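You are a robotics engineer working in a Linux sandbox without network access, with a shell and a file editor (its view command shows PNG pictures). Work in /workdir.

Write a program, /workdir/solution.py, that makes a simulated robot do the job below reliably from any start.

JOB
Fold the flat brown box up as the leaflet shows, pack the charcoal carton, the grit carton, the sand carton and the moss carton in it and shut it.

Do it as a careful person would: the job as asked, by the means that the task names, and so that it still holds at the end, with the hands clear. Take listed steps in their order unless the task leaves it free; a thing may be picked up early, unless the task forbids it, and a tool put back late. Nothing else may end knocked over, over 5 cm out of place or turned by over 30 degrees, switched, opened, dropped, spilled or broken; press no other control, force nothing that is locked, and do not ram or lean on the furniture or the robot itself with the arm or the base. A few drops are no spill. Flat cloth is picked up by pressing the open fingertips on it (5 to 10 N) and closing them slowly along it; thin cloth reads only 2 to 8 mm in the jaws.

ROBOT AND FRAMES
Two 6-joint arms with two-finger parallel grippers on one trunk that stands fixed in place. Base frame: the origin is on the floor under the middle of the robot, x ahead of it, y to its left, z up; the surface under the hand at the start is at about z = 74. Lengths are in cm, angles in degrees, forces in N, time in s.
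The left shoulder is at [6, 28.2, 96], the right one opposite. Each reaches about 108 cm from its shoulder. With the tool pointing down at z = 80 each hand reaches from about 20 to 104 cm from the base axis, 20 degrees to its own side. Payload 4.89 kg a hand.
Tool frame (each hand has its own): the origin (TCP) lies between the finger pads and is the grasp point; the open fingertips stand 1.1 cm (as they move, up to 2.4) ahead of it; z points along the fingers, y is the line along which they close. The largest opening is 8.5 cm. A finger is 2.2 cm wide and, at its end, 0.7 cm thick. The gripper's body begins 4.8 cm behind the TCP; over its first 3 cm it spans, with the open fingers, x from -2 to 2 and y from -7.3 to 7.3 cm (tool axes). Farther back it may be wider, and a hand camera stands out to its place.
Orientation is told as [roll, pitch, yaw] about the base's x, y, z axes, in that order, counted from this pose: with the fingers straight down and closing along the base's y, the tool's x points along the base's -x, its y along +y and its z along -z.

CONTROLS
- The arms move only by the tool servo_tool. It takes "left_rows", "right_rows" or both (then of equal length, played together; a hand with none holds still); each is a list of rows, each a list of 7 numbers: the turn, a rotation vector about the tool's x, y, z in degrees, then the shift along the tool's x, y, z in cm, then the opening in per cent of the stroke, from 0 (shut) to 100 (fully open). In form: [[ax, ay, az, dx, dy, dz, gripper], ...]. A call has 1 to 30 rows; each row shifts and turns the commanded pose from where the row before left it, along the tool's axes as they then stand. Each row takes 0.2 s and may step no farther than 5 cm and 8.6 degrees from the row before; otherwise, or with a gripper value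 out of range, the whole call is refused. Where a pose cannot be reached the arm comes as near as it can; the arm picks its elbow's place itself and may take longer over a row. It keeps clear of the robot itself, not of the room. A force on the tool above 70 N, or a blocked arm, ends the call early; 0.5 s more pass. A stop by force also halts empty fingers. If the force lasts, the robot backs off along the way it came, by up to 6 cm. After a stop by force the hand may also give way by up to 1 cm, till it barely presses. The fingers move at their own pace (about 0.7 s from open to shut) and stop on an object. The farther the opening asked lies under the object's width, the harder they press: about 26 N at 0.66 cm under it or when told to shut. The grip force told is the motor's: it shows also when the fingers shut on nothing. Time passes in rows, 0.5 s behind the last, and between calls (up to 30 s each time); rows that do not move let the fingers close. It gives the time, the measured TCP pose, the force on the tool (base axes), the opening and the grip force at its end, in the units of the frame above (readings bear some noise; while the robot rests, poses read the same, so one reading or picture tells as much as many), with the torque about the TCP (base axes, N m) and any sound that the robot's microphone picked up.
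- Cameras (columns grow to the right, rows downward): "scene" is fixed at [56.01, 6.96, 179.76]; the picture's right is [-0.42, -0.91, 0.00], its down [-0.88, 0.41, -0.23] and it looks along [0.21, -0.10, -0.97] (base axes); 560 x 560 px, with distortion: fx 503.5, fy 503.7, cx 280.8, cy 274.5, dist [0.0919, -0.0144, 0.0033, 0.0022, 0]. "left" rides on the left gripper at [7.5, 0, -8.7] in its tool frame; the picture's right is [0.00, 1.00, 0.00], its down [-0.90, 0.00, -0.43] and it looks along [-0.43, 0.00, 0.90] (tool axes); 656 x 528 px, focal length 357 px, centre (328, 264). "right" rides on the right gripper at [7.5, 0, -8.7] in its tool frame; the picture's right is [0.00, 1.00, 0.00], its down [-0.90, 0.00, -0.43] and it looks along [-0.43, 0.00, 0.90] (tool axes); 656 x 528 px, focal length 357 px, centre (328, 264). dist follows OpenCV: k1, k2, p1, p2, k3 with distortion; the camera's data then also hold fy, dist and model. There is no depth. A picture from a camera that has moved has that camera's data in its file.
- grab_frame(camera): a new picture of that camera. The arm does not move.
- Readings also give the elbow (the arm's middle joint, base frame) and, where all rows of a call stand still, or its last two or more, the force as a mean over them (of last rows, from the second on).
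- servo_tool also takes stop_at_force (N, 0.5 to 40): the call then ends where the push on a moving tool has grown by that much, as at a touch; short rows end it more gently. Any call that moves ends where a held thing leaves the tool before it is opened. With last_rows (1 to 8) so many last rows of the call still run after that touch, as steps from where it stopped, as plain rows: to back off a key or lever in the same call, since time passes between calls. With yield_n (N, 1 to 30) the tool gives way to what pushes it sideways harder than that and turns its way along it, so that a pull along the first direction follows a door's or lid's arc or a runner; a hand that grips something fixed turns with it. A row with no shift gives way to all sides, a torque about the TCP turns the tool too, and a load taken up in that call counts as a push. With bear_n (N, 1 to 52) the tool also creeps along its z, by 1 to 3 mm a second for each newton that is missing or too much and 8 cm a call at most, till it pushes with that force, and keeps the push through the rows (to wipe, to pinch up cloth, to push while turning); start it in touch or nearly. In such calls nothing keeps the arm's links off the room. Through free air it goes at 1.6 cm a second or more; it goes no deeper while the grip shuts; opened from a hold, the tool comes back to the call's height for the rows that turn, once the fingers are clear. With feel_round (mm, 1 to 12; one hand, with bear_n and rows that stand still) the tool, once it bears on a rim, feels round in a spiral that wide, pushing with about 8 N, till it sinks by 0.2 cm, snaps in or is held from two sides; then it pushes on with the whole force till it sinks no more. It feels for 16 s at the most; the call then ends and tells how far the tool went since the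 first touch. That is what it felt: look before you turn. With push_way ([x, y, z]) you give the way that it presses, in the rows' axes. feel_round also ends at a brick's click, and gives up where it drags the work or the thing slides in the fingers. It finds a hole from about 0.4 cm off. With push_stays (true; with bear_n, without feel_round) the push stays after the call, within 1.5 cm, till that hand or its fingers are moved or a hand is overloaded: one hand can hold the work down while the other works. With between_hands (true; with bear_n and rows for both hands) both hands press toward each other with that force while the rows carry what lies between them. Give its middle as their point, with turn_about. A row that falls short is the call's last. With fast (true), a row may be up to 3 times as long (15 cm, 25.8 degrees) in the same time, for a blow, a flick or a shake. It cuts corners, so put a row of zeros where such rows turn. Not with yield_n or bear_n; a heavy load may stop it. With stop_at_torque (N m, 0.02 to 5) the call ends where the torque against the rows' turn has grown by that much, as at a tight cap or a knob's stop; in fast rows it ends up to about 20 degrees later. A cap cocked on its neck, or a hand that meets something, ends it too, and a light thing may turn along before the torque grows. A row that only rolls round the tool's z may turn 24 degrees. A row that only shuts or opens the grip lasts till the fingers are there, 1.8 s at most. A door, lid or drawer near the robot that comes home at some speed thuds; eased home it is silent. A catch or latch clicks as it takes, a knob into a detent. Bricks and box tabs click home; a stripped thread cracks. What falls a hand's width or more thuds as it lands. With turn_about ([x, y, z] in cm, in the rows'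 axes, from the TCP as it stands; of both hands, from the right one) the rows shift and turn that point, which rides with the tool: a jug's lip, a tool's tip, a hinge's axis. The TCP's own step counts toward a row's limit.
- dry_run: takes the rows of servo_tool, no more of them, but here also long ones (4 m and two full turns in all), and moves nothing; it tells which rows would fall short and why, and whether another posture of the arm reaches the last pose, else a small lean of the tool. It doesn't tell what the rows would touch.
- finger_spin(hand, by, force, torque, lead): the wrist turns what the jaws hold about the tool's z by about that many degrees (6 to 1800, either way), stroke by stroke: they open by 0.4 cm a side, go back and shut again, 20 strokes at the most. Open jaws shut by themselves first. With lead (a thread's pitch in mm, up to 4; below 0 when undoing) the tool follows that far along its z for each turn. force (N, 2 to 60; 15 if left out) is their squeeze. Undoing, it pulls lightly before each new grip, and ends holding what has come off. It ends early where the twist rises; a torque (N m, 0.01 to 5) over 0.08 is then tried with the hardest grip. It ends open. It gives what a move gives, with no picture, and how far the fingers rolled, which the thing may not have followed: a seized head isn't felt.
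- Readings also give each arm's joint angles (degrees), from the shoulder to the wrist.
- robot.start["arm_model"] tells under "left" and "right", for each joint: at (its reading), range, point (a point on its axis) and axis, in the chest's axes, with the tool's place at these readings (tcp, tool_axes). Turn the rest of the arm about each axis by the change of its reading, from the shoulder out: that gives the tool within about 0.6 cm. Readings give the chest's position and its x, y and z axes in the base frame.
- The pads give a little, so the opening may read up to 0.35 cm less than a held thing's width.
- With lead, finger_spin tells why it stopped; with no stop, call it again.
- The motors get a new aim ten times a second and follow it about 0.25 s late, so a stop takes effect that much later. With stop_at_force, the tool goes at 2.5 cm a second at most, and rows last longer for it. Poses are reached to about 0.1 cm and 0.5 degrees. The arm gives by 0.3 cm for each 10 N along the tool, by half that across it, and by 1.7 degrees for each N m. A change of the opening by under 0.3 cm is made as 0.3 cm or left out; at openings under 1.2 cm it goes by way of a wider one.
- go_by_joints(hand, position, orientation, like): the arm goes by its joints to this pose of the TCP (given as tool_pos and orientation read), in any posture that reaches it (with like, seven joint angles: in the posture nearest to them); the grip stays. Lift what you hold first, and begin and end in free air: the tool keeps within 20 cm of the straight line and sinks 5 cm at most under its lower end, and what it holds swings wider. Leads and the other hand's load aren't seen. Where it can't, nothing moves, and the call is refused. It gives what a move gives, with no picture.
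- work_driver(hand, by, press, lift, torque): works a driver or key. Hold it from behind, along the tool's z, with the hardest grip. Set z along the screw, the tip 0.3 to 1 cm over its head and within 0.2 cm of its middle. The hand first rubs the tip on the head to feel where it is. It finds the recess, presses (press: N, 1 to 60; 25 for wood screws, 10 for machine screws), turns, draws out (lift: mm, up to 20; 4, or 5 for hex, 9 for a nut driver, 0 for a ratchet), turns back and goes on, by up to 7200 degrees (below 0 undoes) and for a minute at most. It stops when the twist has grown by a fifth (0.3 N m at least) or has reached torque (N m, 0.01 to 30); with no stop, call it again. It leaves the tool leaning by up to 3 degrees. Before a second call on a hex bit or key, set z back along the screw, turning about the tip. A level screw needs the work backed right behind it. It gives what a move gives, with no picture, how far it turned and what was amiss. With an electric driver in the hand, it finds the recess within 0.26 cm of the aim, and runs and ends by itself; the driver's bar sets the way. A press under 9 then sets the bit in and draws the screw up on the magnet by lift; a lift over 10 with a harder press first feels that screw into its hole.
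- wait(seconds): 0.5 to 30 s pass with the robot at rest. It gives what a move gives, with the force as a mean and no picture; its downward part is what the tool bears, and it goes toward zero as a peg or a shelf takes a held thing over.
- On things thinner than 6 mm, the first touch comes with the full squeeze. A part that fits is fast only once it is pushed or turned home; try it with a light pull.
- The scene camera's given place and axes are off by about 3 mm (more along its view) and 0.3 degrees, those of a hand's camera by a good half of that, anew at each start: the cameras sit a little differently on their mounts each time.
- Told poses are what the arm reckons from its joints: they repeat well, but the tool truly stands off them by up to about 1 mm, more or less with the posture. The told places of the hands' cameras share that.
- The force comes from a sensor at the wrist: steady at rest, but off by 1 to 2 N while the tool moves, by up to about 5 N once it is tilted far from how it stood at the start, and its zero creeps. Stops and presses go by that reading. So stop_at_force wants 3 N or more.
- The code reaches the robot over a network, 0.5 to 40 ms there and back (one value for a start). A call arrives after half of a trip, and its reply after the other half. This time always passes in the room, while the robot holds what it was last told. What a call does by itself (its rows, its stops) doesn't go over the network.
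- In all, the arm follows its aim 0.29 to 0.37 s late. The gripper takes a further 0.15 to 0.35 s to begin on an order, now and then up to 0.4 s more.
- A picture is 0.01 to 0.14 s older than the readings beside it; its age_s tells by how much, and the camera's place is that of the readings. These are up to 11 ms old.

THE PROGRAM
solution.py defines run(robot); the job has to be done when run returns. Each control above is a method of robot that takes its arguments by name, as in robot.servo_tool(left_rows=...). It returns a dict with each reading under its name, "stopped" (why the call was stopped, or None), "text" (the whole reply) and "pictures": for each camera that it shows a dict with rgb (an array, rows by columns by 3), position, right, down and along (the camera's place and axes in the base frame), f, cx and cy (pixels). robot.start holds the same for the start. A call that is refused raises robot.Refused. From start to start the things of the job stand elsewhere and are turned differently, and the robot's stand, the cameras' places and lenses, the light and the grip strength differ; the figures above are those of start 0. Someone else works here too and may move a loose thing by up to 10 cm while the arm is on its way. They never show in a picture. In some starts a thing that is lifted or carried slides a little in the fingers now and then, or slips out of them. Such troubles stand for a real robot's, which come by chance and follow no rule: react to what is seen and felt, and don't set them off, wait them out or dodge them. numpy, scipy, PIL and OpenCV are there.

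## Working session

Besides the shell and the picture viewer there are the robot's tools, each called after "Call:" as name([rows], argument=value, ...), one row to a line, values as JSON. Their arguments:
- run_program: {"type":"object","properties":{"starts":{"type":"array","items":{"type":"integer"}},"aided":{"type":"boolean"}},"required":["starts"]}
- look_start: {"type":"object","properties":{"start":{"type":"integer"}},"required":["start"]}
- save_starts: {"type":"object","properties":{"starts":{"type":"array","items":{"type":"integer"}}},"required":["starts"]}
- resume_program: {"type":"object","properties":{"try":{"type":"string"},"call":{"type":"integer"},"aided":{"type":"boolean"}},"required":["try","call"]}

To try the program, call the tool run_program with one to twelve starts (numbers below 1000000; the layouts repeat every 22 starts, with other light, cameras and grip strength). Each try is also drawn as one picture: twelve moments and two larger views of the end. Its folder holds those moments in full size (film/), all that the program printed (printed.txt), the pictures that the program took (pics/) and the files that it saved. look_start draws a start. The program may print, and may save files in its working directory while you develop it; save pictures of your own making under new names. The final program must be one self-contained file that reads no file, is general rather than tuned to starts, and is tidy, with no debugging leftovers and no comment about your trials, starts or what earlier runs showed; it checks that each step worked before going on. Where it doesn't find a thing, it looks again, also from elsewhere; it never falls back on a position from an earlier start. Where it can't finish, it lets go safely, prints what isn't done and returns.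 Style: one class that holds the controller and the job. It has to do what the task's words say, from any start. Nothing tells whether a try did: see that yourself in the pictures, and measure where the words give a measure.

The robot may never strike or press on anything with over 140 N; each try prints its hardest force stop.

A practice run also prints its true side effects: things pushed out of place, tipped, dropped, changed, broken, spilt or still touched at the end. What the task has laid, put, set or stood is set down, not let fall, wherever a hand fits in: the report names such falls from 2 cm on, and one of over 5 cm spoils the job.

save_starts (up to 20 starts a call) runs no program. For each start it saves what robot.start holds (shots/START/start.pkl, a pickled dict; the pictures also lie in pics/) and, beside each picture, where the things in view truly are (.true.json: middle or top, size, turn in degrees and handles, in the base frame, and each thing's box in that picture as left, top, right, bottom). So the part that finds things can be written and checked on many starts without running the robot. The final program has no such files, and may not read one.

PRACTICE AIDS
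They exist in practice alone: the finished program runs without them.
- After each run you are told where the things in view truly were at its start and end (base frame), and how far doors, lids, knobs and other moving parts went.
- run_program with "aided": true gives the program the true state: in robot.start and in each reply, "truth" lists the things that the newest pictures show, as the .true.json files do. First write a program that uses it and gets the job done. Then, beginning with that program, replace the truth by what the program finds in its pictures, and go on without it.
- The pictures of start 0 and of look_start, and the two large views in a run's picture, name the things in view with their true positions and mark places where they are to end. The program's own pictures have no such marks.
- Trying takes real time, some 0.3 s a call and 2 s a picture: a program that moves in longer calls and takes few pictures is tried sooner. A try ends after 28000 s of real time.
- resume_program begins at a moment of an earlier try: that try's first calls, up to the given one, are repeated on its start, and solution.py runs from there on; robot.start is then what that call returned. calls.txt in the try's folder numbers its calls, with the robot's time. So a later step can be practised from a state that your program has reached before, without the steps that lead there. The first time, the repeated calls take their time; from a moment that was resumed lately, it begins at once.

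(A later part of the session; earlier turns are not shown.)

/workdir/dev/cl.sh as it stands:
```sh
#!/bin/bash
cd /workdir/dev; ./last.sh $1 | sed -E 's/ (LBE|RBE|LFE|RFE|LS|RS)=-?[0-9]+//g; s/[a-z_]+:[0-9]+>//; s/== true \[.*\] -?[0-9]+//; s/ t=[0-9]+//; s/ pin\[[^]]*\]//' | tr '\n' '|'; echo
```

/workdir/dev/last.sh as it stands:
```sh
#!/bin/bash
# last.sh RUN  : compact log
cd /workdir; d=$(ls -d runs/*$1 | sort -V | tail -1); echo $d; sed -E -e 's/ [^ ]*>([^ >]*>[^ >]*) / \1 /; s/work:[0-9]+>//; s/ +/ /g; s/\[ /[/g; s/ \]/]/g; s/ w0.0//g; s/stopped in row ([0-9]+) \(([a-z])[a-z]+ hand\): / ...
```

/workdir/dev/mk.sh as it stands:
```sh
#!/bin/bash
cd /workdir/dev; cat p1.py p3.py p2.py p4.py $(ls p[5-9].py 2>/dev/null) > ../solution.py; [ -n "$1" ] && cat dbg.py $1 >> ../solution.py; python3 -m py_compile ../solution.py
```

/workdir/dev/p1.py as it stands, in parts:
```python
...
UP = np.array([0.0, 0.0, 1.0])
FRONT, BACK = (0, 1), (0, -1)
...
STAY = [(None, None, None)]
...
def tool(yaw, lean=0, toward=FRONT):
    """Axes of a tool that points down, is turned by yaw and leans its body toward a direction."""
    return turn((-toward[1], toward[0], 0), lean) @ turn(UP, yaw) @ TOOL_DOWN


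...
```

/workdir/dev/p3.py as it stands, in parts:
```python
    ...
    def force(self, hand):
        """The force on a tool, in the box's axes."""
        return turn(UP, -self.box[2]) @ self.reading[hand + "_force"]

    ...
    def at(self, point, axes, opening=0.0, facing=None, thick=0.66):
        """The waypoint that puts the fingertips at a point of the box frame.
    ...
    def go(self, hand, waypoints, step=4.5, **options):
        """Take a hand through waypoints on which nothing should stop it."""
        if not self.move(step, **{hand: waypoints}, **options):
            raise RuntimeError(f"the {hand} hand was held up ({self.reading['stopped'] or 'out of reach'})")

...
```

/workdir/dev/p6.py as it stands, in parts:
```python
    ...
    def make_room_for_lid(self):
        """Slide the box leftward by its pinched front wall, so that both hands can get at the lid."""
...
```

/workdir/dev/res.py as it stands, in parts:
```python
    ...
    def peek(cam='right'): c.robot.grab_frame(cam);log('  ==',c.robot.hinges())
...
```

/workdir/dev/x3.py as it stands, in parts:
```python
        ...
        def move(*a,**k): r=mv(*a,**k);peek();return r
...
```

```bash
cd /workdir/dev && ./last.sh 044_start2 | tail -42 | cut -c1-170; ./last.sh 044_start4 | tail -62 | cut -c1-170
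```

```text
86 t=177 raise_front_wall:887>crack:821 l [0.08 20.31 0.02] F[-5.1 14.7 8.9] pin[-4 -5 34] 
87 t=180 raise_front_wall:887>crack:828 l [0.01 17.84 4.04] F[-1.9 3.1 0.2] pin[-4 -4 34] 
88 t=182 raise_front_wall:887>crack:818 l [0.03 21.02 0.02] F[-1.2 0.8 6.4] pin[-4 -4 35] 
89 t=183 raise_front_wall:887>crack:821 l [0.11 20.25 0.04] F[-2.2 8.1 7.8] pin[-4 -4 34] 
90 t=184 raise_front_wall:887>crack:821 l [0.11 20.25 0.04] F[-2.7 15.7 8.4] pin[-4 -4 34] 
91 t=188 raise_front_wall:887>crack:828 l [0.03 17.78 3.95] F[1. 2.7 0.2] pin[-4 -4 34] 
92 t=193 attempt:1031>raise_front_wall:890 l [0.03 9.28 3.9] F[0.2 1.4 -1.4] pin[-5 -5 34] 
PRINT Setback: the front wall did not come up.
93 t=195 withdraw:1016>release:244 r [-0.15 -3.31 7.18] F[-1.6 -1.6 0.9] 
94 t=198 attempt:1035>withdraw:1018 l [0.04 9.22 3.96] F[-0.3 -0.2 -0.6] w1.21 
95 t=199 attempt:1035>withdraw:1019 l [0.01 9.38 24.07] F[-0.3 -0.7 -1.] w1.21 
96 t=200 attempt:1035>withdraw:1018 r [-0.16 -3.31 7.18] F[-1.4 -1.6 0.8] w1.21 
97 t=202 attempt:1035>withdraw:1019 r [-0.15 -3.28 24.48] F[-1.9 -0.9 0.9] w1.21 
98 t=206 find_things:580>survey:541 l [2.08 21.16 38.8] F[-0.4 -0.2 0.] w8.5 r [4.49 -25.81 39.01] F[-0.4 -0.1 -0.1] w8.46 
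 BOX True [69.9 -28.74 -1.04] true [70.0, -28.9, 74.1] -1 FW=44 IW=23 LBE=89 LFE=89 LS=83 RBE=87 RS=84 WT=1
 CARTONS True charcoal [87.35 7.61 84.17] e[-0.05 -0.09] grit [66.76 7.12 25.12] e[-0.04 0.22] sand [98.04 -2.93 2.7] e[0.04 0.07] moss [97.11 10.24 0.02] e[0.01 0.14]
102 t=208 raise_front_wall:885>pin:790 l [1.05 18.14 19.91] F[-0.1 0.4 -0.4] 
103 t=212 pin:791>press:231 r [0.02 -3.54 2.64] F[-1.5 -2. 1.7] 
104 t=213 pin:791>press:232 r [-0. -3.57 1.23] F[-1.8 -1.6 1.1] 
105 t=215 pin:791>press:233 r [0.04 -3.58 0.86] F[-10.1 1.3 33.7] 
 BOX False [69.9 -28.74 -1.04] true [70.0, -28.9, 74.1] -1 FW=44 IW=23 LBE=89 LFE=89 LS=83 RBE=87 RFE=89 RS=84 WT=1
PRINT Setback: the box was not found under the holding hand.
108 t=217 withdraw:1016>release:244 r [0.01 -3.5 7.36] F[-1.7 -1.5 0.6] 
109 t=219 attempt:1035>withdraw:1018 l [1.02 18.12 19.93] F[-0.3 -0.3 -0.3] w1.21 
110 t=220 attempt:1035>withdraw:1019 l [1.04 18.11 23.9] F[-0.4 -0. -0.5] w1.21 
111 t=221 attempt:1035>withdraw:1018 r [0. -3.49 7.36] F[-1.8 -1.4 0.8] w1.21 
112 t=222 attempt:1035>withdraw:1019 r [-0.02 -3.48 24.43] F[-1.4 -1.4 0.8] w1.21 
113 t=226 find_things:580>survey:541 l [-0.84 23.56 38.83] F[-0.2 0.1 -0.2] w8.46 r [4.43 -25.88 38.96] F[-0.8 -0.1 0.] w8.5 
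 BOX True [70. -28.77 -1.24] true [70.0, -28.9, 74.1] -1 FW=44 IW=23 LBE=89 LFE=89 LS=83 RBE=87 RFE=89 RS=84 WT=1
 CARTONS True charcoal [87.35 7.65 83.63] e[-0.05 -0.05] grit [66.82 7.18 25.34] e[0.02 0.28] sand [98.02 -2.93 2.42] e[0.02 0.07] moss [97.09 10.38 0.7] e[-0.01 0.28]
117 t=229 raise_front_wall:885>pin:790 l [1.05 18.09 19.83] F[-0.3 0.5 0.4] 
118 t=233 pin:791>press:231 r [-0.06 -3.53 2.64] F[-1.8 -1.9 1.5] 
119 t=234 pin:791>press:232 r [-0.02 -3.49 1.27] F[-1.5 -1.4 0.9] 
120 t=235 pin:791>press:233 r [0. -3.51 0.86] F[-10.2 0.6 34.1] 
 BOX False [70. -28.77 -1.24] true [70.0, -28.9, 74.1] -1 FW=43 IW=23 LBE=89 LFE=89 LS=83 RBE=87 RFE=89 RS=84 WT=1
PRINT Setback: the box was not found under the holding hand.
123 t=238 withdraw:1016>release:244 r [0.01 -3.45 7.31] F[-1.3 -1.6 0.9] 
124 t=239 attempt:1035>withdraw:1018 l [1.06 18.08 19.91] F[-0.4 0.1 -0.1] w1.21 
125 t=240 attempt:1035>withdraw:1019 l [1.02 18.16 23.92] F[-0.3 0.1 -0.4] w1.21 
126 t=242 attempt:1035>withdraw:1018 r [-0. -3.46 7.3] F[-1.9 -1.7 0.7] w1.21 
127 t=243 attempt:1035>withdraw:1019 r [0.03 -3.39 24.41] F[-1.8 -1.1 0.6] w1.21 
PRINT Not done: raising the front wall, rolling it over till its tabs click, raising the back wall, folding the wings and the flap in, packing the cartons, shutting the l
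 == true [74.5, -9.2, 74.1] 0 IW=98 LBE=90 RBE=90 WT=81
99 t=203 attempt:1031>raise_back_wall:960 l [0.08 9.31 2.72] F[-0.7 8.5 0.9] pin[-10 2 36] 
100 t=209 attempt:1031>raise_back_wall:961 l [0.14 -12.59 17.73] F[0.2 0.9 8.9] pin[-9 1 35] 
101 t=211 attempt:1031>raise_back_wall:961 l [0.15 -12.59 17.73] F[0.1 1.2 8.4] pin[-8 1 35] 
102 t=213 attempt:1031>raise_back_wall:963 l [0.1 1.84 14.21] F[1. 1.3 1.5] pin[-9 0 36] 
103 t=214 attempt:1031>raise_back_wall:964 l [0.05 7.69 19.99] F[-0.2 -1.2 -1.3] pin[-9 -0 36] 
 == true [74.6, -10.8, 79.2] 0 tilt 36 BW=36 IW=98 LBE=88 L=2 RBE=88 WT=81
105 t=217 pin:789>release:244 r [0.04 -12.96 7.07] F[-0.2 0.4 -0.1] 
106 t=219 fold_wings_and_flap:970>pin:790 r [0.01 -33.01 20.05] F[-0. -0.1 0.4] 
107 t=223 pin:791>press:231 l [0.06 -21.48 2.38] F[-0.9 -1. -1.1] 
108 t=224 pin:791>press:232 l [0.05 -21.47 1.] F[-0.8 -0.9 -0.7] 
109 t=225 pin:791>press:233 l [0.05 -21.45 0.42] F[-9. 4.6 33.1] 
 BOX True [74.57 -9.46 0.24] true [74.7, -10.2, 77.4] 0 tilt 22 BW=22 IW=98 LBE=88 RBE=88 WT=81
112 t=229 fold_over:845>crack:818 r [-14.09 -22.52 -0.69] F[0. 0. 0.2] pin[-9 4 35] 
113 t=231 fold_over:845>crack:821 r [-13.67 -22.55 -0.7] F[-21.1 -2.4 6.] pin[-2 1 34] 
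114 t=234 fold_over:845>crack:828 r [-11.4 -22.58 3.19] F[-11.4 -2.5 10.] pin[1 1 34] 
115 t=238 fold_wings_and_flap:972>fold_over:847 r [-5.46 -25.56 0.84] F[0.3 -0.2 4.1] pin[0 0 34] 
116 t=240 fold_wings_and_flap:972>fold_over:848 r [-12.91 -25.5 3.75] F[-0. -0.1 0.5] pin[0 1 34] 
117 t=243 attempt:1031>fold_wings_and_flap:973 r [12.96 -31.99 7.94] F[-0.1 -0.2 -0.2] pin[1 -0 34] 
118 t=245 fold_over:845>crack:818 r [14.04 -22.53 -0.02] F[-2. -1. 4.8] pin[1 0 34] 
119 t=246 fold_over:845>crack:821 r [13.51 -22.55 -0.03] F[14.8 -0.3 4.6] pin[0 1 34] 
120 t=250 fold_over:845>crack:828 r [11.61 -22.55 3.54] F[11.8 -0.5 7.9] pin[-0 1 34] 
121 t=254 fold_wings_and_flap:972>fold_over:847 r [5.53 -25.53 0.6] F[0.2 -0.4 -0.4] pin[-0 1 34] 
122 t=256 fold_wings_and_flap:972>fold_over:848 r [12.91 -25.53 3.84] F[-0. -0.2 0.1] pin[-1 1 34] 
123 t=257 attempt:1031>fold_wings_and_flap:973 r [12.96 -32.03 8.01] F[-0. -0.3 -0.1] pin[-3 2 35] 
124 t=260 fold_over:845>crack:818 r [0.03 -36.59 -0.04] F[-0.5 -0.9 4.8] pin[-2 0 35] 
125 t=261 fold_over:845>crack:821 r [0.04 -35.98 -0.01] F[-1.1 -12.7 4.9] pin[-2 1 34] 
126 t=262 fold_over:845>crack:821 r [0.03 -35.97 0.] F[-0.3 -16.4 4.7] pin[-2 2 34] 
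127 t=266 fold_over:845>crack:828 r [0.04 -33.93 3.63] F[-0.4 -10.5 9.3] pin[-2 1 34] 
128 t=270 fold_wings_and_flap:975>fold_over:847 r [-0.03 -28.38 1.67] F[-0.3 -1.4 1.8] pin[-2 1 34] 
129 t=271 fold_wings_and_flap:975>fold_over:848 r [0.01 -35.36 3.86] F[-0.1 0.4 -0.1] pin[-2 2 35] 
130 t=275 fold_wings_and_flap:976>inspect:798 r [-2.07 -35.05 18.94] F[0.5 -0.3 -0.2] pin[-2 1 35] 
 BOX False [74.57 -9.46 0.24] true [75.0, -10.2, 77.3] 0 tilt 21 BW=21 IW=98 LBE=88 LLW=27 LF=83 RBE=88 RLW=90 WT=81
Traceback (most recent call last):
 File "solution.py", line 1111, in run
 try: c.work()
 ~~~~~~^^
 File "solution.py", line 1052, in work
 if not self.attempt(step):
 ~~~~~~~~~~~~^^^^^^
 File "solution.py", line 1031, in attempt
 step()
 ~~~~^^
 File "solution.py", line 976, in fold_wings_and_flap
 self.inspect("right", -35, ("near wing", "far wing", "flap"))
 ~~~~~~~~~~~~^^^^^^^^^^^^^^^^^^^^^^^^^^^^^^^^^^^^^^^^^^^^^^^^^
 File "solution.py", line 1096, in wrapped
 r=f(s,*a,**k);after(s,r,*a);return r
 File "solution.py", line 801, in inspect
 fallen = [name for name in names if not self.stands(picture, name)]
 ~~~~~~~~~~~^^^^^^^^^^^^^^^
 File "solution.py", line 1096, in wrapped
 r=f(s,*a,**k);after(s,r,*a);return r
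 File "solution.py", line 485, in stands
 start, end = solid[solid[:, 2] > solid[:, 2].max() - 0.01].reshape(2, 2, 3).mean(0)
 ~~~~~~~~~~~~~~~~~~~~~~~~~~~~~~~~~~~~~~~~~~~~~~~~~~~~~^^^^^^^^^
ValueError: cannot reshape array of size 6 into shape (2,2,3)

PRINT CRASH , 2] > solid[:, 2].max() - 0.01].reshape(2, 2, 3).mean(0)
 ~~~~~~~~~~~~~~~~~~~~~~~~~~~~~~~~~~~~~~~~~~~~~~~~~~~~~^^^^^^^^^
ValueError: cannot reshape array of size 6 into shape (2,2,3)
```

```bash
cd /workdir/dev && ./last.sh 044_start8 | sed -n '/raise_front_wall/,/Setback/p' | head -60 | cut -c1-150; echo; ./last.sh 044_start4 | sed -n '/raise_front_wall/,/lock_tabs/p' | cut -c1-150 | head -40; ./last.sh 044_start19 | grep -E "raise_front_wall:890|roll_front|==" | cut -c1-150
```

```text
65 t=145 raise_front_wall:887>crack:818 l [0.06 21.05 -0.01] F[-4. 0.4 8.4] pin[-6 -3 35] 
66 t=146 raise_front_wall:887>crack:821 l [0.16 20.28 0.] F[-0.8 11.6 6.] pin[-6 -3 35] 
67 t=148 raise_front_wall:887>crack:821 l [0.15 20.22 0.01] F[-1.7 16.3 6.3] pin[-6 -4 35] 
68 t=151 raise_front_wall:887>crack:828 l [0.18 17.22 4.79] F[-1.3 6.5 8.] pin[-6 -5 34] 
69 t=153 raise_front_wall:887>crack:818 l [0.12 21.11 0.02] F[-0.7 1.6 6.3] pin[-6 -4 35] 
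70 t=154 raise_front_wall:887>crack:821 l [0.14 20.59 0.01] F[-0.9 16.6 6.9] pin[-5 -5 34] 
71 t=158 raise_front_wall:887>crack:828 l [0.07 17.98 3.98] F[-0.4 2.1 0.3] pin[-5 -5 35] 
72 t=159 raise_front_wall:887>crack:818 l [0.09 21.07 0.01] F[-2.4 -0.9 6.5] pin[-5 -5 34] 
73 t=161 raise_front_wall:887>crack:821 l [0.13 20.53 0.01] F[-2.5 14.7 6.] pin[-5 -5 34] 
74 t=164 raise_front_wall:887>crack:828 l [0.07 18. 4.02] F[0.5 2.3 -1.6] pin[-5 -5 35] 
75 t=169 attempt:1031>raise_front_wall:890 l [0.06 9.48 3.79] F[0.2 5.9 -2.7] pin[-5 -6 34] 
 == true [69.5, -4.5, 74.1] 1 FW=91 IW=24 LBE=89 LFE=97 LS=84 RBE=89 RFE=98 RS=85 WT=2
77 t=175 finish_front_wall:948>roll_front_wall:911 l [0.11 7.69 4.98] F[-1.6 0.8 5.9] w3.17 pin[-4 -5 34] 
78 t=176 finish_front_wall:948>roll_front_wall:914 l [0.17 7.58 4.4] F[-0. -0.4 8.9] w2.92 pin[-4 -5 34] 
79 t=178 finish_front_wall:948>roll_front_wall:914 l [0.09 7.2 2.6] F[1. -2.2 3.2] w3.37 pin[-4 -5 34] 
80 t=181 finish_front_wall:948>roll_front_wall:914 l [0.13 7.32 0.95] F[-0. -2.4 -2.6] w2.84 pin[-5 -5 35] STOP7l the held thing left the tool; the co
81 t=183 finish_front_wall:948>roll_front_wall:916 l [0.08 8.24 0.89] F[0.9 9.6 0.3] w0.92 pin[-4 -6 35] 
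82 t=184 finish_front_wall:948>roll_front_wall:916 l [0.08 8.25 0.89] F[2. 3.8 0.3] w0.92 pin[-5 -5 35] 
83 t=186 finish_front_wall:948>roll_front_wall:916 l [0.08 8.25 0.89] F[2.3 -0.8 0.2] w0.92 pin[-4 -5 35] 
 == true [69.6, -4.5, 74.1] 1 IW=120 LBE=89 LS=88 RBE=89 RS=88 WT=59
85 t=187 finish_front_wall:949>make_room_for_lid:925 l [0.08 8.25 0.89] F[-0.3 -2.4 0.2] w0.92 pin[-4 -5 34] 
86 t=189 make_room_for_lid:926>release:244 r [0.11 -3.4 7.21] F[-1.1 -2.4 0.] 
87 t=191 finish_front_wall:949>make_room_for_lid:927 r [0.08 -16.01 23.99] F[-0.6 0.3 -0.4] 
88 t=194 finish_front_wall:949>make_room_for_lid:929 l [0.05 8.23 1.12] F[0.5 -0.5 -0.6] w0.92 
 BOX True [69.76 5.51 -0.05] true [69.7, 5.6, 74.4] 0 IW=120 LBE=89 LS=88 RBE=89 RS=88 WT=60
91 t=197 lock_tabs:935>press:231 r [-0.03 -13. 2.62] F[-0.9 -2. 0.2] 
92 t=198 lock_tabs:935>press:232 r [-0.07 -12.97 1.18] F[-0.7 -2.4 0.7] 
93 t=200 lock_tabs:935>press:233 r [-0.03 -12.96 0.76] F[-10.1 -2.5 34.3] 
94 t=201 finish_front_wall:950>lock_tabs:936 l [-0.11 8.41 1.21] F[-0.8 -3.4 -0.3] w2.23 pin[-10 -2 34] 
95 t=203 finish_front_wall:950>lock_tabs:937 l [-0.21 7.89 6.29] F[1.9 -21.7 -10.8] w1.48 pin[-5 10 34] 
PRINT Setback: the inner wall sprang up again.

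66 t=145 raise_front_wall:887>crack:818 l [0.04 21.1 -0.08] F[0. 0.3 2.] pin[-7 0 36] 
67 t=147 raise_front_wall:887>crack:821 l [0.03 20.08 -0.1] F[-0.6 6.8 1.3] pin[-7 -0 36] 
68 t=148 raise_front_wall:887>crack:821 l [0.09 19.96 -0.1] F[-1.8 14.9 3.3] pin[-6 -1 36] 
69 t=149 raise_front_wall:887>crack:821 l [0.1 19.93 -0.1] F[-0.2 16.9 3.4] pin[-5 -2 35] 
70 t=152 raise_front_wall:887>crack:828 l [0.11 16.95 4.82] F[0.6 5. 2.1] pin[-5 -3 35] 
71 t=154 raise_front_wall:887>crack:818 l [0.03 21.08 -0.09] F[-1.5 0.4 1.8] pin[-5 -1 35] 
72 t=156 raise_front_wall:887>crack:821 l [0.01 20.39 -0.09] F[-1.1 8.9 3.2] pin[-4 -1 35] 
73 t=157 raise_front_wall:887>crack:821 l [0.03 20.35 -0.04] F[-1.6 13.4 4.6] pin[-4 -2 35] 
74 t=160 raise_front_wall:887>crack:828 l [0.04 17.91 4.15] F[-0.6 2.9 -0.1] pin[-4 -2 35] 
75 t=165 attempt:1031>raise_front_wall:890 l [0.05 9.3 3.97] F[-1. 1.9 -0.9] pin[-4 -2 35] 
 == true [74.2, -19.5, 74.1] 1 IW=19 LBE=90 LS=83 RBE=90 RS=85 WT=7
77 t=171 finish_front_wall:948>roll_front_wall:911 l [0.08 7.57 5.14] F[-2.4 -1.1 5.7] w2.96 pin[-3 -2 34] 
78 t=173 finish_front_wall:948>roll_front_wall:914 l [0.09 7.56 4.39] F[-1.7 0.1 5.4] w2.92 pin[-3 -1 35] 
79 t=175 finish_front_wall:948>roll_front_wall:914 l [0.08 7.23 2.78] F[1.3 -0.9 4.1] w3.36 pin[-3 -1 35] 
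80 t=177 finish_front_wall:948>roll_front_wall:914 l [-0. 7.28 0.99] F[1.2 -1.7 2.9] w2.88 pin[-3 -1 35] 
81 t=178 finish_front_wall:948>roll_front_wall:916 l [0.04 8.02 1.07] F[-4.3 6.6 7.2] w0.92 pin[-2 -1 35] 
82 t=180 finish_front_wall:948>roll_front_wall:916 l [0.04 8.02 1.06] F[-2.6 3.2 5.3] w0.92 pin[-2 -1 34] 
83 t=181 finish_front_wall:948>roll_front_wall:916 l [0.04 8.03 1.05] F[1. -2.1 6.3] w0.92 pin[-3 -1 35] 
 == true [74.2, -19.5, 74.1] 1 IW=108 LBE=90 RBE=90 WT=72
85 t=182 finish_front_wall:949>make_room_for_lid:925 l [0.05 8.03 1.05] F[-1.3 0. 3.] w0.92 pin[-3 -1 35] 
86 t=184 make_room_for_lid:926>release:244 r [-0.06 -3.52 7.23] F[0. 0.4 0.7] 
87 t=186 finish_front_wall:949>make_room_for_lid:927 r [0.04 -16.01 23.94] F[-0.1 0.1 0.] 
88 t=188 finish_front_wall:949>make_room_for_lid:929 l [0.14 8.01 1.06] F[-0.1 -0.5 2.8] w0.92 
 BOX True [74.32 -9.1 0.18] true [74.5, -9.2, 74.2] 0 IW=108 LBE=90 RBE=90 WT=73
91 t=191 lock_tabs:935>press:231 r [0.06 -13.01 2.48] F[-0.1 0.4 0.3] 
 == true [69.7, -8.9, 74.1] -1 LBE=-44 LFE=-44 LS=95 RBE=-44 RFE=-44 RS=95
 == true [69.8, -8.9, 74.1] -1 LBE=89 LFE=-44 LS=84 RBE=90 RFE=-44 RS=85
 == true [69.8, -8.9, 74.1] -1 LBE=89 LFE=89 LS=84 RBE=90 RFE=89 RS=84
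92 t=196 attempt:1031>raise_front_wall:890 l [-0. 9.41 3.91] F[-0. 5.3 -1.6] pin[-6 -4 36] 
 == true [69.8, -9.0, 74.1] -1 FW=91 IW=21 LBE=89 LFE=96 LS=84 RBE=90 RFE=96 RS=84 WT=5
94 t=202 finish_front_wall:948>roll_front_wall:911 l [0.01 7.62 5.15] F[-0.9 -1.5 6.8] w3.16 pin[-5 -4 35] 
95 t=203 finish_front_wall:948>roll_front_wall:914 l [0.02 7.57 4.57] F[-1. -0.1 8.9] w2.87 pin[-4 -3 35] 
96 t=205 finish_front_wall:948>roll_front_wall:914 l [0.04 7.18 2.78] F[1.1 -2.5 2.3] w3.31 pin[-5 -3 35] 
97 t=207 finish_front_wall:948>roll_front_wall:914 l [-0.01 7.38 0.89] F[-0.5 -1.8 1.4] w2.84 pin[-5 -3 35] 
98 t=208 finish_front_wall:948>roll_front_wall:916 l [0.02 8.17 0.94] F[-4.6 8.3 3.7] w0.93 pin[-3 -3 34] 
99 t=210 finish_front_wall:948>roll_front_wall:916 l [0.03 8.17 0.94] F[-3.7 4.2 5.7] w0.93 pin[-4 -4 36] 
100 t=211 finish_front_wall:948>roll_front_wall:916 l [0.03 8.18 0.93] F[-1.2 -2.4 2.1] w0.93 pin[-4 -3 35] 
 == true [69.9, -9.0, 74.1] -1 IW=110 LBE=89 RBE=90 WT=70
 == true [69.6, 1.0, 74.1] 0 IW=98 LBE=89 RBE=90 WT=81
 == true [69.6, -0.6, 79.2] 0 tilt 36 BW=36 IW=98 LBE=88 L=1 RBE=88 WT=81
```

```bash
cd /workdir/dev && for r in 044_start4 044_start19; do ./last.sh $r | grep lock_tabs | cut -c1-170; done; python3 res.py 044_start8 83 <<'E'
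c.creases.update({"wall top": 90, "inner wall": 90,"front wall":90})
c.move(left=[(None,None,1.5)]+STAY)
c.move(left=[c.at((0,8.25,2.3),tool(0),1.5)]+STAY)
c.move(left=[c.at((0,8.25,2.3),tool(0))]*3)
peek()
for z in (1.8,1.4,1.0,0.7,0.4,0.1):
    c.move(left=[c.at((0,8.25,z),tool(0))]*3)
    peek()
    if c.clicks>=2 or c.force('left')[2]>50: break
E
```

```text
91 t=191 lock_tabs:935>press:231 r [0.06 -13.01 2.48] F[-0.1 0.4 0.3] 
92 t=192 lock_tabs:935>press:232 r [0.03 -12.99 1.05] F[-0.6 -0.1 1.] 
93 t=194 lock_tabs:935>press:233 r [0.06 -13.02 0.75] F[-11.1 1.8 36.6] 
94 t=195 finish_front_wall:950>lock_tabs:936 l [-0.06 8.3 1.08] F[0.8 0.3 -0.7] w2.2 pin[-11 2 36] 
95 t=198 finish_front_wall:950>lock_tabs:937 l [0.06 8.41 6.76] F[0.3 0.4 -0.8] pin[-10 2 36] 
96 t=200 finish_front_wall:950>lock_tabs:941 l [0.05 8.02 5.54] F[-3.4 0.3 13.3] pin[-9 2 35] heard: click, click
97 t=200 finish_front_wall:950>lock_tabs:942 l [0.12 8.02 6.51] F[0.2 0.2 -0.8] pin[-10 2 35] 
108 t=221 lock_tabs:935>press:231 r [0.05 -13.01 2.53] F[-0.9 -1.7 1.1] 
109 t=222 lock_tabs:935>press:232 r [0.07 -12.99 1.08] F[-1.6 -1. 1.6] 
110 t=224 lock_tabs:935>press:233 r [0.07 -12.99 0.77] F[-10.3 -0.3 34.4] 
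111 t=225 finish_front_wall:950>lock_tabs:936 l [-0.14 8.36 0.96] F[0.2 -0.6 0.1] w2.2 pin[-10 0 34] 
112 t=228 finish_front_wall:950>lock_tabs:937 l [-0.06 8.45 6.78] F[0. 0. -0.5] pin[-9 0 34] 
113 t=230 finish_front_wall:950>lock_tabs:941 l [-0.02 8.02 5.62] F[-4.2 0.7 15.5] pin[-8 0 33] heard: click, click
114 t=231 finish_front_wall:950>lock_tabs:942 l [-0.08 8.04 6.55] F[0.2 0.4 -0.5] pin[-9 0 34] 
044_start8 [69.49 -4.39  0.8 ] {'near side': 90, 'far side': 90, 'near back ear': 90, 'far back ear': 90, 'near front ear': 90, 'far front ear': 90, 'front wall': 90, 'wall top': 90, 'inner wall': 90} floor from the back
```

Call:
resume_program(try="044_start8", call=83, aided=true)

```text
start 8: the program ran to its end; ended at 198 s after 16 calls; force stops 0; side effects: kit box is still touched; kit box front is still touched; kit box inner is still touched; picture: runs/045_start8/film.png
truly, at the start (base frame, cm): flat brown box middle [75.6, -1.2, 74.1], turned -162.0 degrees; charcoal carton middle [71.0, 27.0, 75.0], turned 168.0 degrees; flat brown box inside top [75.7, -1.4, 74.3], turned -162.0 degrees; grit carton middle [85.0, 31.0, 75.0], turned -104.0 degrees; sand carton middle [101.7, 23.0, 75.0], turned -171.0 degrees; moss carton middle [91.0, 17.3, 75.0], turned 6.0 degrees; flat brown box right back ear middle [68.4, -15.5, 74.1], turned to 0.0 degrees (shut 90.0, open 0.0); flat brown box right lid wing middle [72.9, -25.8, 74.1], turned to 0.0 degrees (shut 90.0, open 0.0); flat brown box right side middle [64.9, -4.8, 74.1], turned to -0.0 degrees (shut 90.0, open 0.0); flat brown box back wall middle [79.2, -12.0, 74.1], turned to -0.0 degrees (shut 90.0, open 0.0); flat brown box lid middle [82.5, -22.3, 74.1], turned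 to 0.0 degrees (shut 90.0, open 0.0); finial middle [68.2, 43.4, 75.4], turned -90.0 degrees; corner post middle [81.8, 46.5, 81.9], turned -90.0 degrees; finial middle [68.2, 48.0, 75.4], turned -90.0 degrees; finial middle [72.8, 43.4, 75.4], turned -90.0 degrees; finial middle [72.8, 48.0, 75.4], turned -90.0 degrees
truly, at the end (base frame, cm): flat brown box middle [69.6, -4.5, 74.1], turned -179.0 degrees; charcoal carton middle [71.0, 27.0, 75.0], turned 168.0 degrees; flat brown box inside top [69.6, -4.7, 74.3], turned -179.0 degrees; grit carton middle [85.0, 31.0, 75.0], turned -104.0 degrees; sand carton middle [101.7, 23.0, 75.0], turned -171.0 degrees; moss carton middle [91.0, 17.3, 75.0], turned 6.0 degrees; flat brown box wall top middle [69.5, 3.8, 79.6], turned to 60.8 degrees (shut 90.0, open 0.0); flat brown box inner wall middle [69.5, 3.5, 77.2], turned to 118.8 degrees (shut 90.0, open 0.0); flat brown box front wall middle [69.5, 4.1, 76.8], turned to 90.4 degrees (shut 90.0, open 0.0); flat brown box right front ear middle [63.7, 3.7, 76.9], turned to 90.0 degrees (shut 90.0, open 0.0); flat brown box left front ear middle [75.3, 3.9, 76.9], turned to 90.0 degrees (shut 90.0, open 0.0); flat brown box left back ear middle [75.5, -12.8, 76.9], turned to 89.2 degrees (shut 90.0, open 0.0); flat brown box right back ear middle [63.9, -13.0, 76.9], turned to 88.7 degrees (shut 90.0, open 0.0); flat brown box back wall middle [69.7, -15.8, 74.2], turned to 0.4 degrees (shut 90.0, open 0.0); flat brown box left side middle [78.3, -4.4, 76.8], turned to 88.0 degrees (shut 90.0, open 0.0); flat brown box right side middle [60.9, -4.6, 76.8], turned to 88.0 degrees (shut 90.0, open 0.0)
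truly, parts that move: flat brown box right back ear turns from 90 (shut) to 0 (open) degrees: 0 at the start, -78.9 to 164.8 on the way, 88.7 at the end; flat brown box right lid wing turns from 90 (shut) to 0 (open) degrees: 0 at the start, 0 to 0.4 on the way, 0.4 at the end; flat brown box right side turns from 90 (shut) to 0 (open) degrees: -0 at the start, -0.5 to 161.3 on the way, 88 at the end; flat brown box back wall turns from 90 (shut) to 0 (open) degrees: -0 at the start, -0.1 to 0.4 on the way, 0.4 at the end; flat brown box lid turns from 90 (shut) to 0 (open) degrees: 0 at the start, -0.2 to 0.1 on the way, -0.2 at the end; flat brown box front wall turns from 90 (shut) to 0 (open) degrees: -0 at the start, -0.1 to 91 on the way, 90.4 at the end; flat brown box wall top turns from 90 (shut) to 0 (open) degrees: -0 at the start, -0 to 60.8 on the way, 60.8 at the end; flat brown box inner wall turns from 90 (shut) to 0 (open) degrees: -0 at the start, -0 to 121.7 on the way, 118.8 at the end
```

```bash
cd /workdir/dev && ./cl.sh start8
```

```text
runs/045_start8|1 l [0.02 8.2 0.96] F[0.1 -2.3 0.2] w1.51 |2 l [-0.11 8.11 2.25] F[0.1 -2.6 -1.1] w1.51 |3 l [-0.08 8.26 2.27] F[0.1 -1.7 0.1] w0.92 |  IW=122 WT=58|5 l [-0.07 8.26 2.27] F[-5. 1.8 9.] w0.92 |  IW=121 WT=58|7 l [-0.07 8.26 2.26] F[-7.8 2.9 17.8] w0.92 |  IW=120 WT=59|9 l [-0.05 8.26 2.26] F[-9.1 3.8 25.4] w0.92 |  IW=120 WT=59|11 l [-0.04 8.26 2.25] F[-10.6 4.7 31.1] w0.92 |  IW=120 WT=60|13 l [-0.03 8.25 2.24] F[-11. 6.9 38.9] w0.92 |  IW=119 WT=60|15 l [-0.06 8.25 2.21] F[-12.3 7.6 43.7] w0.92 |  IW=119 WT=61|
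```

```bash
cd /workdir/dev && cat kin.py | head -60; python3 res.py 044_start8 83 <<'E'
c.creases.update({"wall top": 90, "inner wall": 90,"front wall":90})
c.make_room_for_lid()
ax=tool(90,45,BACK)
top=lambda z:c.at((5.5,7.6,z),ax,facing=UP)
c.go('right',[c.at((5.5,-4,12),ax),top(7.5),top(6.2)])
c.move(left=[(None,None,1.25)]+STAY)
peek()
for z in (5.7,5.4,5.1,4.8,4.5,4.2):
    c.move(right=[top(z)]*3)
    peek()
    if c.clicks>=2 or c.force('right')[2]>40: break
peek('scene')
E
```

```text
import numpy as np,pickle
from scipy.spatial.transform import Rotation as Rot
R0=np.diag([-1.,1,-1])
M=pickle.load(open('/workdir/shots/0/start.pkl','rb'))['arm_model']
IDX=[0,1,3,4,5,6]
def rod(a,t):
    K=np.array([[0,-a[2],a[1]],[a[2],0,-a[0]],[-a[1],a[0],0]]);return np.eye(3)+np.sin(t)*K+(1-np.cos(t))*K@K
def fk(h,q):
    m=M[h];R=np.eye(3);t=np.array([0,0,96.]);P=[];A=[]
    for k,i in enumerate(IDX):
        a=np.array(m['axis'][i]);a=a/np.linalg.norm(a);p=np.array(m['point'][i])
        P.append(R@p+t);A.append(R@a)
        r=rod(a,np.radians(q[k]-m['at'][i]));t=t+R@(p-r@p);R=R@r
    return R@np.array(m['tcp'])+t,R@np.array(m['tool_axes']).T,np.array(P),np.array(A)
def ik(h,p,R,q):
    q=np.array(q,float);rg=np.array(M[h]['range'])[IDX]
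    for it in range(40):
        p0,R0_,P,A=fk(h,q)
        e=np.r_[p-p0,30*Rot.from_matrix(R@R0_.T).as_rotvec()]
        if np.linalg.norm(e)<.01: break
        J=np.vstack([np.cross(A,p0-P).T,30*A.T])
        d=np.degrees(np.linalg.solve(J.T@J+.5*np.eye(6),J.T@e))
        q=np.clip(q+d*min(1,15/np.abs(d).max()),rg[:,0],rg[:,1])
    return q,np.linalg.norm(e)
def spheres(h,q,g=0):
    p,R,P,A=fk(h,q);S=[]
    def cap(a,b,r):
        for t in np.linspace(0,1,max(2,int(np.linalg.norm(b-a)/2))): S.append([*(a+(b-a)*t),r])
    n=P[4]-P[3];n/=np.linalg.norm(n);m=P[5]-P[4];m-=R[:,2]*(m@R[:,2]);w=P[4]+m;m/=np.linalg.norm(m)
    cap(P[2],P[3],4.2);cap(P[3]-n*3,P[4],4.2);cap(P[4]-m*3,w,4.2);cap(w-R[:,2]*3,p-R[:,2]*11,4.1)
    T=lambda *a:p+R@np.array(a)
    cap(T(3,0,-12),T(8,0,-9.7),1);S.append([*T(8,0,-9.7),2]);cap(T(-4,0,-9),T(-4,0,-11),2)
    o=g/100*4.25
    for s in(1,-1):
        cap(T(0,s*(o+.5),1.4-g*.013),T(0,s*(o+.6),-2),1.1);cap(T(0,s*(o+1.8),-2.8),T(0,s*(5+o*.25),-6.5-o*.4),1.6);cap(T(0,s*2,-6),T(0,s*2,-9),2.2)
    return np.array(S)
def gap(a,b):
    return (np.linalg.norm(a[:,None,:3]-b[None,:,:3],axis=2)-a[:,None,3]-b[None,:,3]).min()
044_start8 [69.49 -4.39  0.8 ] {'near side': 90, 'far side': 90, 'near back ear': 90, 'far back ear': 90, 'near front ear': 90, 'far front ear': 90, 'front wall': 90, 'wall top': 90, 'inner wall': 90} floor from the back
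```

Call:
resume_program(try="044_start8", call=83, aided=true)

```text
start 8: the program ran to its end; ended at 208 s after 22 calls; force stops 0; side effects: kit box front is still touched; kit box inner is still touched; picture: runs/046_start8/film.png
truly, at the start (base frame, cm): flat brown box middle [75.6, -1.2, 74.1], turned -162.0 degrees; charcoal carton middle [71.0, 27.0, 75.0], turned 168.0 degrees; flat brown box inside top [75.7, -1.4, 74.3], turned -162.0 degrees; grit carton middle [85.0, 31.0, 75.0], turned -104.0 degrees; sand carton middle [101.7, 23.0, 75.0], turned -171.0 degrees; moss carton middle [91.0, 17.3, 75.0], turned 6.0 degrees; flat brown box right back ear middle [68.4, -15.5, 74.1], turned to 0.0 degrees (shut 90.0, open 0.0); flat brown box right lid wing middle [72.9, -25.8, 74.1], turned to 0.0 degrees (shut 90.0, open 0.0); flat brown box right side middle [64.9, -4.8, 74.1], turned to -0.0 degrees (shut 90.0, open 0.0); flat brown box back wall middle [79.2, -12.0, 74.1], turned to -0.0 degrees (shut 90.0, open 0.0); flat brown box lid middle [82.5, -22.3, 74.1], turned to 0.0 degrees (shut 90.0, open 0.0); finial middle [68.2, 43.4, 75.4], turned -90.0 degrees; corner post middle [81.8, 46.5, 81.9], turned -90.0 degrees; finial middle [68.2, 48.0, 75.4], turned -90.0 degrees; finial middle [72.8, 43.4, 75.4], turned -90.0 degrees; finial middle [72.8, 48.0, 75.4], turned -90.0 degrees
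truly, at the end (base frame, cm): flat brown box middle [69.6, 5.8, 74.2], turned 180.0 degrees; charcoal carton middle [71.0, 27.0, 75.0], turned 168.0 degrees; flat brown box inside top [69.6, 5.7, 74.3], turned 180.0 degrees; grit carton middle [85.0, 31.0, 75.0], turned -104.0 degrees; sand carton middle [101.7, 23.0, 75.0], turned -171.0 degrees; moss carton middle [91.0, 17.3, 75.0], turned 6.0 degrees; flat brown box inner wall middle [69.6, 13.7, 77.2], turned to 119.5 degrees (shut 90.0, open 0.0); flat brown box front wall middle [69.6, 14.5, 76.8], turned to 90.3 degrees (shut 90.0, open 0.0); flat brown box wall top middle [69.6, 14.2, 79.6], turned to 55.7 degrees (shut 90.0, open 0.0); flat brown box left front ear middle [75.4, 14.1, 76.9], turned to 89.9 degrees (shut 90.0, open 0.0); flat brown box right front ear middle [63.8, 14.2, 76.9], turned to 89.9 degrees (shut 90.0, open 0.0); flat brown box left side middle [78.3, 5.8, 76.8], turned to 87.9 degrees (shut 90.0, open 0.0); flat brown box right side middle [60.8, 5.9, 76.8], turned to 87.9 degrees (shut 90.0, open 0.0); flat brown box right back ear middle [63.7, -2.5, 76.9], turned to 88.6 degrees (shut 90.0, open 0.0); flat brown box back wall middle [69.5, -5.5, 74.1], turned to -0.0 degrees (shut 90.0, open 0.0); flat brown box lid middle [69.4, -16.3, 74.1], turned to 0.0 degrees (shut 90.0, open 0.0)
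truly, parts that move: flat brown box right back ear turns from 90 (shut) to 0 (open) degrees: 0 at the start, 0 to 88.7 on the way, 88.6 at the end; flat brown box right lid wing turns from 90 (shut) to 0 (open) degrees: 0 at the start, 0 to 0 on the way, 0 at the end; flat brown box right side turns from 90 (shut) to 0 (open) degrees: -0 at the start, -0 to 87.9 on the way, 87.9 at the end; flat brown box back wall turns from 90 (shut) to 0 (open) degrees: -0 at the start, -0.6 to 0.4 on the way, -0 at the end; flat brown box lid turns from 90 (shut) to 0 (open) degrees: 0 at the start, -0.4 to 0 on the way, 0 at the end; flat brown box inner wall turns from 90 (shut) to 0 (open) degrees: 120.4 at the start, 117.9 to 120.4 on the way, 119.5 at the end; flat brown box front wall turns from 90 (shut) to 0 (open) degrees: 90.5 at the start, 90.2 to 90.5 on the way, 90.3 at the end; flat brown box wall top turns from 90 (shut) to 0 (open) degrees: 59.1 at the start, 55.5 to 59.8 on the way, 55.7 at the end
```

```bash
cd /workdir/dev && ./cl.sh start8
```

```text
runs/046_start8|1 make_room_for_lid:925 l [0.07 8.26 0.93] F[2.3 -0.6 0.2] w0.92 |2 release:244 r [0.19 -3.32 7.24] F[-1.7 -2.3 -0.1] |3 make_room_for_lid:927 r [0.04 -16.06 23.97] F[0. 0.3 -0.4] |4 make_room_for_lid:929 l [0.03 8.23 1.01] F[0.1 -0.9 -0.4] w0.92 | BOX True [69.7 5.51 -0.05] true [69.7, 5.6, 74.3] 0 IW=120 WT=60|7 r [5.43 7.54 6.89] F[-1.9 -2.9 0.9] |8 l [0.04 8.38 0.95] F[-1. -0. -1.2] w1.37 |  IW=118 WT=56|10 r [5.51 7.43 6.54] F[1.1 -4.1 4.] |  IW=119 WT=56|12 r [5.49 7.42 6.31] F[1.7 -4.5 4.6] |  IW=119 WT=56|14 r [5.49 7.43 6.06] F[2.7 -6. 7.4] |  IW=120 WT=56|16 r [5.49 7.36 5.79] F[4.2 -5.2 7.8] |  IW=120 WT=56|18 r [5.55 7.36 5.57] F[3. -6.4 8.7] |  IW=120 WT=56|20 r [5.53 7.36 5.32] F[5.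 -7. 8.7] |  IW=120 WT=56|  IW=120 WT=56|
```

```bash
cd /workdir/dev && python3 res.py 044_start8 83 <<'E'
c.creases.update({"wall top": 90, "inner wall": 90,"front wall":90})
c.make_room_for_lid()
ax=tool(90,45,BACK)
top=lambda z:c.at((5.5,8.8,z),ax,facing=UP)
c.go('right',[c.at((5.5,-4,12),ax),top(7.5),top(6.5)])
c.move(left=[(None,None,1.25)]+STAY)
peek()
for z in (5.8,5.4,5.1,4.8,4.5,4.2,3.9):
    c.move(right=[top(z)]*3)
    peek()
    if c.clicks>=2 or c.force('right')[2]>40: break
peek('scene')
E
```

```text
044_start8 [69.49 -4.39  0.8 ] {'near side': 90, 'far side': 90, 'near back ear': 90, 'far back ear': 90, 'near front ear': 90, 'far front ear': 90, 'front wall': 90, 'wall top': 90, 'inner wall': 90} floor from the back
```

Call:
resume_program(try="044_start8", call=83, aided=true)

```text
start 8: the program ran to its end; ended at 208 s after 24 calls; force stops 0; side effects: kit box front is still touched; kit box roll is still touched; kit box inner is still touched; picture: runs/047_start8/film.png
truly, at the start (base frame, cm): flat brown box middle [75.6, -1.2, 74.1], turned -162.0 degrees; charcoal carton middle [71.0, 27.0, 75.0], turned 168.0 degrees; flat brown box inside top [75.7, -1.4, 74.3], turned -162.0 degrees; grit carton middle [85.0, 31.0, 75.0], turned -104.0 degrees; sand carton middle [101.7, 23.0, 75.0], turned -171.0 degrees; moss carton middle [91.0, 17.3, 75.0], turned 6.0 degrees; flat brown box right back ear middle [68.4, -15.5, 74.1], turned to 0.0 degrees (shut 90.0, open 0.0); flat brown box right lid wing middle [72.9, -25.8, 74.1], turned to 0.0 degrees (shut 90.0, open 0.0); flat brown box right side middle [64.9, -4.8, 74.1], turned to -0.0 degrees (shut 90.0, open 0.0); flat brown box back wall middle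 [79.2, -12.0, 74.1], turned to -0.0 degrees (shut 90.0, open 0.0); flat brown box lid middle [82.5, -22.3, 74.1], turned to 0.0 degrees (shut 90.0, open 0.0); finial middle [68.2, 43.4, 75.4], turned -90.0 degrees; corner post middle [81.8, 46.5, 81.9], turned -90.0 degrees; finial middle [68.2, 48.0, 75.4], turned -90.0 degrees; finial middle [72.8, 43.4, 75.4], turned -90.0 degrees; finial middle [72.8, 48.0, 75.4], turned -90.0 degrees
truly, at the end (base frame, cm): flat brown box middle [69.7, 5.7, 74.3], turned 180.0 degrees; charcoal carton middle [71.0, 27.0, 75.0], turned 168.0 degrees; flat brown box inside top [69.7, 5.5, 74.5], turned 180.0 degrees; grit carton middle [85.0, 31.0, 75.0], turned -104.0 degrees; sand carton middle [101.7, 23.0, 75.0], turned -171.0 degrees; moss carton middle [91.0, 17.3, 75.0], turned 6.0 degrees; flat brown box inner wall middle [69.7, 13.7, 77.1], turned to 114.6 degrees (shut 90.0, open 0.0); flat brown box front wall middle [69.7, 14.4, 76.8], turned to 90.1 degrees (shut 90.0, open 0.0); flat brown box wall top middle [69.7, 14.1, 79.6], turned to 63.5 degrees (shut 90.0, open 0.0); flat brown box left front ear middle [75.5, 14.1, 76.9], turned to 89.7 degrees (shut 90.0, open 0.0); flat brown box right front ear middle [63.9, 14.1, 76.9], turned to 89.7 degrees (shut 90.0, open 0.0); flat brown box left side middle [78.4, 5.7, 77.0], turned to 88.1 degrees (shut 90.0, open 0.0); flat brown box right side middle [60.9, 5.7, 77.0], turned to 88.1 degrees (shut 90.0, open 0.0); flat brown box right back ear middle [63.9, -2.7, 77.2], turned to 88.6 degrees (shut 90.0, open 0.0); flat brown box back wall middle [69.7, -5.7, 74.5], turned to -1.5 degrees (shut 90.0, open 0.0); finial middle [68.2, 43.4, 75.4], turned -90.0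 degrees
truly, parts that move: flat brown box right back ear turns from 90 (shut) to 0 (open) degrees: 0 at the start, 0 to 88.7 on the way, 88.6 at the end; flat brown box right lid wing turns from 90 (shut) to 0 (open) degrees: 0 at the start, 0 to 0 on the way, 0 at the end; flat brown box right side turns from 90 (shut) to 0 (open) degrees: -0 at the start, -0 to 88.1 on the way, 88.1 at the end; flat brown box back wall turns from 90 (shut) to 0 (open) degrees: -0 at the start, -1.5 to 0.4 on the way, -1.5 at the end; flat brown box lid turns from 90 (shut) to 0 (open) degrees: 0 at the start, -0.4 to 0 on the way, -0.1 at the end; flat brown box inner wall turns from 90 (shut) to 0 (open) degrees: 120.4 at the start, 114.6 to 120.4 on the way, 114.6 at the end; flat brown box front wall turns from 90 (shut) to 0 (open) degrees: 90.5 at the start, 90.1 to 90.5 on the way, 90.1 at the end; flat brown box wall top turns from 90 (shut) to 0 (open) degrees: 59.1 at the start, 56.5 to 63.5 on the way, 63.5 at the end
```

```bash
cd /workdir/dev && ./cl.sh start8
```

```text
runs/047_start8|1 make_room_for_lid:925 l [0.07 8.26 0.93] F[2.3 -0.6 0.2] w0.92 |2 release:244 r [0.19 -3.32 7.24] F[-1.7 -2.3 -0.1] |3 make_room_for_lid:927 r [0.04 -16.06 23.97] F[0. 0.3 -0.4] |4 make_room_for_lid:929 l [0.03 8.23 1.01] F[0.1 -0.9 -0.4] w0.92 | BOX True [69.7 5.51 -0.05] true [69.7, 5.6, 74.3] 0 IW=120 WT=60|7 r [5.49 8.7 7.36] F[-0.3 -3.8 2.] |8 l [0.03 8.38 0.95] F[-0.4 1.7 -0.1] w1.15 |  IW=120 WT=56|10 r [5.46 8.64 6.74] F[0.6 -5.6 4.2] |  IW=120 WT=57|12 r [5.47 8.64 6.41] F[2.4 -4.5 6.1] |  IW=120 WT=57|14 r [5.5 8.63 6.36] F[1.5 -5.4 10.4] |  IW=120 WT=58|16 r [5.53 8.62 6.29] F[0.7 -6.9 14.3] |  IW=119 WT=58|18 r [5.53 8.6 6.22] F[-0.3 -7.4 18.1] |  tilt 1 BW=-1 IW=119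 WT=59|20 r [5.55 8.6 6.18] F[-0.7 -7.5 22.9] |  tilt 1 BW=-1 IW=117 WT=61|22 r [5.55 8.58 6.09] F[1.3 -6.6 26.4] |  tilt 1 BW=-2 IW=115 WT=64|  tilt 1 BW=-2 IW=115 WT=64|
```

```bash
cd /workdir/dev && python3 res.py 044_start8 75 <<'E'
c.creases.update({"front wall":90})
ax=tool(0,18)
c.move(0.8,left=[c.at((0,8.8,z),ax,facing=FRONT) for z in (4,6.5,6.5)])
peek()
for v in (8.4,8.1,7.8,7.5,7.2):
    c.move(0.3,left=[c.at((0,v,6.5),ax,facing=FRONT)]*3)
    peek()
    if c.force('left')[1]>40: break
c.move(0.8,left=[c.at((0,8.8,6.6),ax,facing=FRONT)]*3)
peek()
E
```

```text
044_start8 [69.49 -4.39  0.8 ] {'near side': 90, 'far side': 90, 'near back ear': 90, 'far back ear': 90, 'near front ear': 90, 'far front ear': 90, 'front wall': 90} floor from the back
```

Call:
resume_program(try="044_start8", call=75, aided=true)

```text
start 8: the program ran to its end; ended at 180 s after 14 calls; force stops 0; side effects: kit box is still touched; kit box inner is still touched; picture: runs/048_start8/film.png
truly, at the start (base frame, cm): flat brown box middle [75.6, -1.2, 74.1], turned -162.0 degrees; charcoal carton middle [71.0, 27.0, 75.0], turned 168.0 degrees; flat brown box inside top [75.7, -1.4, 74.3], turned -162.0 degrees; grit carton middle [85.0, 31.0, 75.0], turned -104.0 degrees; sand carton middle [101.7, 23.0, 75.0], turned -171.0 degrees; moss carton middle [91.0, 17.3, 75.0], turned 6.0 degrees; flat brown box right back ear middle [68.4, -15.5, 74.1], turned to 0.0 degrees (shut 90.0, open 0.0); flat brown box right lid wing middle [72.9, -25.8, 74.1], turned to 0.0 degrees (shut 90.0, open 0.0); flat brown box right side middle [64.9, -4.8, 74.1], turned to -0.0 degrees (shut 90.0, open 0.0); flat brown box back wall middle [79.2, -12.0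, 74.1], turned to -0.0 degrees (shut 90.0, open 0.0); flat brown box lid middle [82.5, -22.3, 74.1], turned to 0.0 degrees (shut 90.0, open 0.0); finial middle [68.2, 43.4, 75.4], turned -90.0 degrees; corner post middle [81.8, 46.5, 81.9], turned -90.0 degrees; finial middle [68.2, 48.0, 75.4], turned -90.0 degrees; finial middle [72.8, 43.4, 75.4], turned -90.0 degrees; finial middle [72.8, 48.0, 75.4], turned -90.0 degrees
truly, at the end (base frame, cm): flat brown box middle [69.5, -4.5, 74.1], turned -179.0 degrees; charcoal carton middle [71.0, 27.0, 75.0], turned 168.0 degrees; grit carton middle [85.0, 31.0, 75.0], turned -104.0 degrees; sand carton middle [101.7, 23.0, 75.0], turned -171.0 degrees; moss carton middle [91.0, 17.3, 75.0], turned 6.0 degrees; flat brown box inner wall middle [69.4, 3.3, 82.5], turned to 26.3 degrees (shut 90.0, open 0.0); flat brown box wall top middle [69.4, 4.5, 79.8], turned to 4.3 degrees (shut 90.0, open 0.0); flat brown box front wall middle [69.4, 4.3, 76.8], turned to 85.8 degrees (shut 90.0, open 0.0); flat brown box left back ear middle [75.7, -12.8, 77.1], turned to 89.2 degrees (shut 90.0, open 0.0); flat brown box back wall middle [69.7, -15.9, 74.2], turned to 0.4 degrees (shut 90.0, open 0.0); flat brown box right back ear middle [63.6, -13.0, 77.1], turned to 88.7 degrees (shut 90.0, open 0.0); flat brown box right front ear middle [63.4, 3.8, 77.1], turned to 88.9 degrees (shut 90.0, open 0.0); flat brown box left front ear middle [75.5, 3.9, 77.2], turned to 90.6 degrees (shut 90.0, open 0.0); flat brown box left side middle [78.5, -4.4, 76.8], turned to 82.6 degrees (shut 90.0, open 0.0); flat brown box right side middle [60.6, -4.7, 76.8], turned to 83.6 degrees (shut 90.0, open 0.0); flat brown box lid middle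 [69.9, -26.6, 74.2], turned to -0.4 degrees (shut 90.0, open 0.0)
truly, parts that move: flat brown box right back ear turns from 90 (shut) to 0 (open) degrees: 0 at the start, -78.9 to 164.8 on the way, 88.7 at the end; flat brown box right lid wing turns from 90 (shut) to 0 (open) degrees: 0 at the start, 0 to 0.4 on the way, 0.4 at the end; flat brown box right side turns from 90 (shut) to 0 (open) degrees: -0 at the start, -0.5 to 161.3 on the way, 83.6 at the end; flat brown box back wall turns from 90 (shut) to 0 (open) degrees: -0 at the start, -0.1 to 0.4 on the way, 0.4 at the end; flat brown box lid turns from 90 (shut) to 0 (open) degrees: 0 at the start, -0.4 to 0.1 on the way, -0.4 at the end; flat brown box front wall turns from 90 (shut) to 0 (open) degrees: -0 at the start, -0.1 to 93.1 on the way, 85.8 at the end; flat brown box wall top turns from 90 (shut) to 0 (open) degrees: -0 at the start, -0 to 12.9 on the way, 4.3 at the end; flat brown box inner wall turns from 90 (shut) to 0 (open) degrees: -0 at the start, -0 to 52.8 on the way, 26.3 at the end
```

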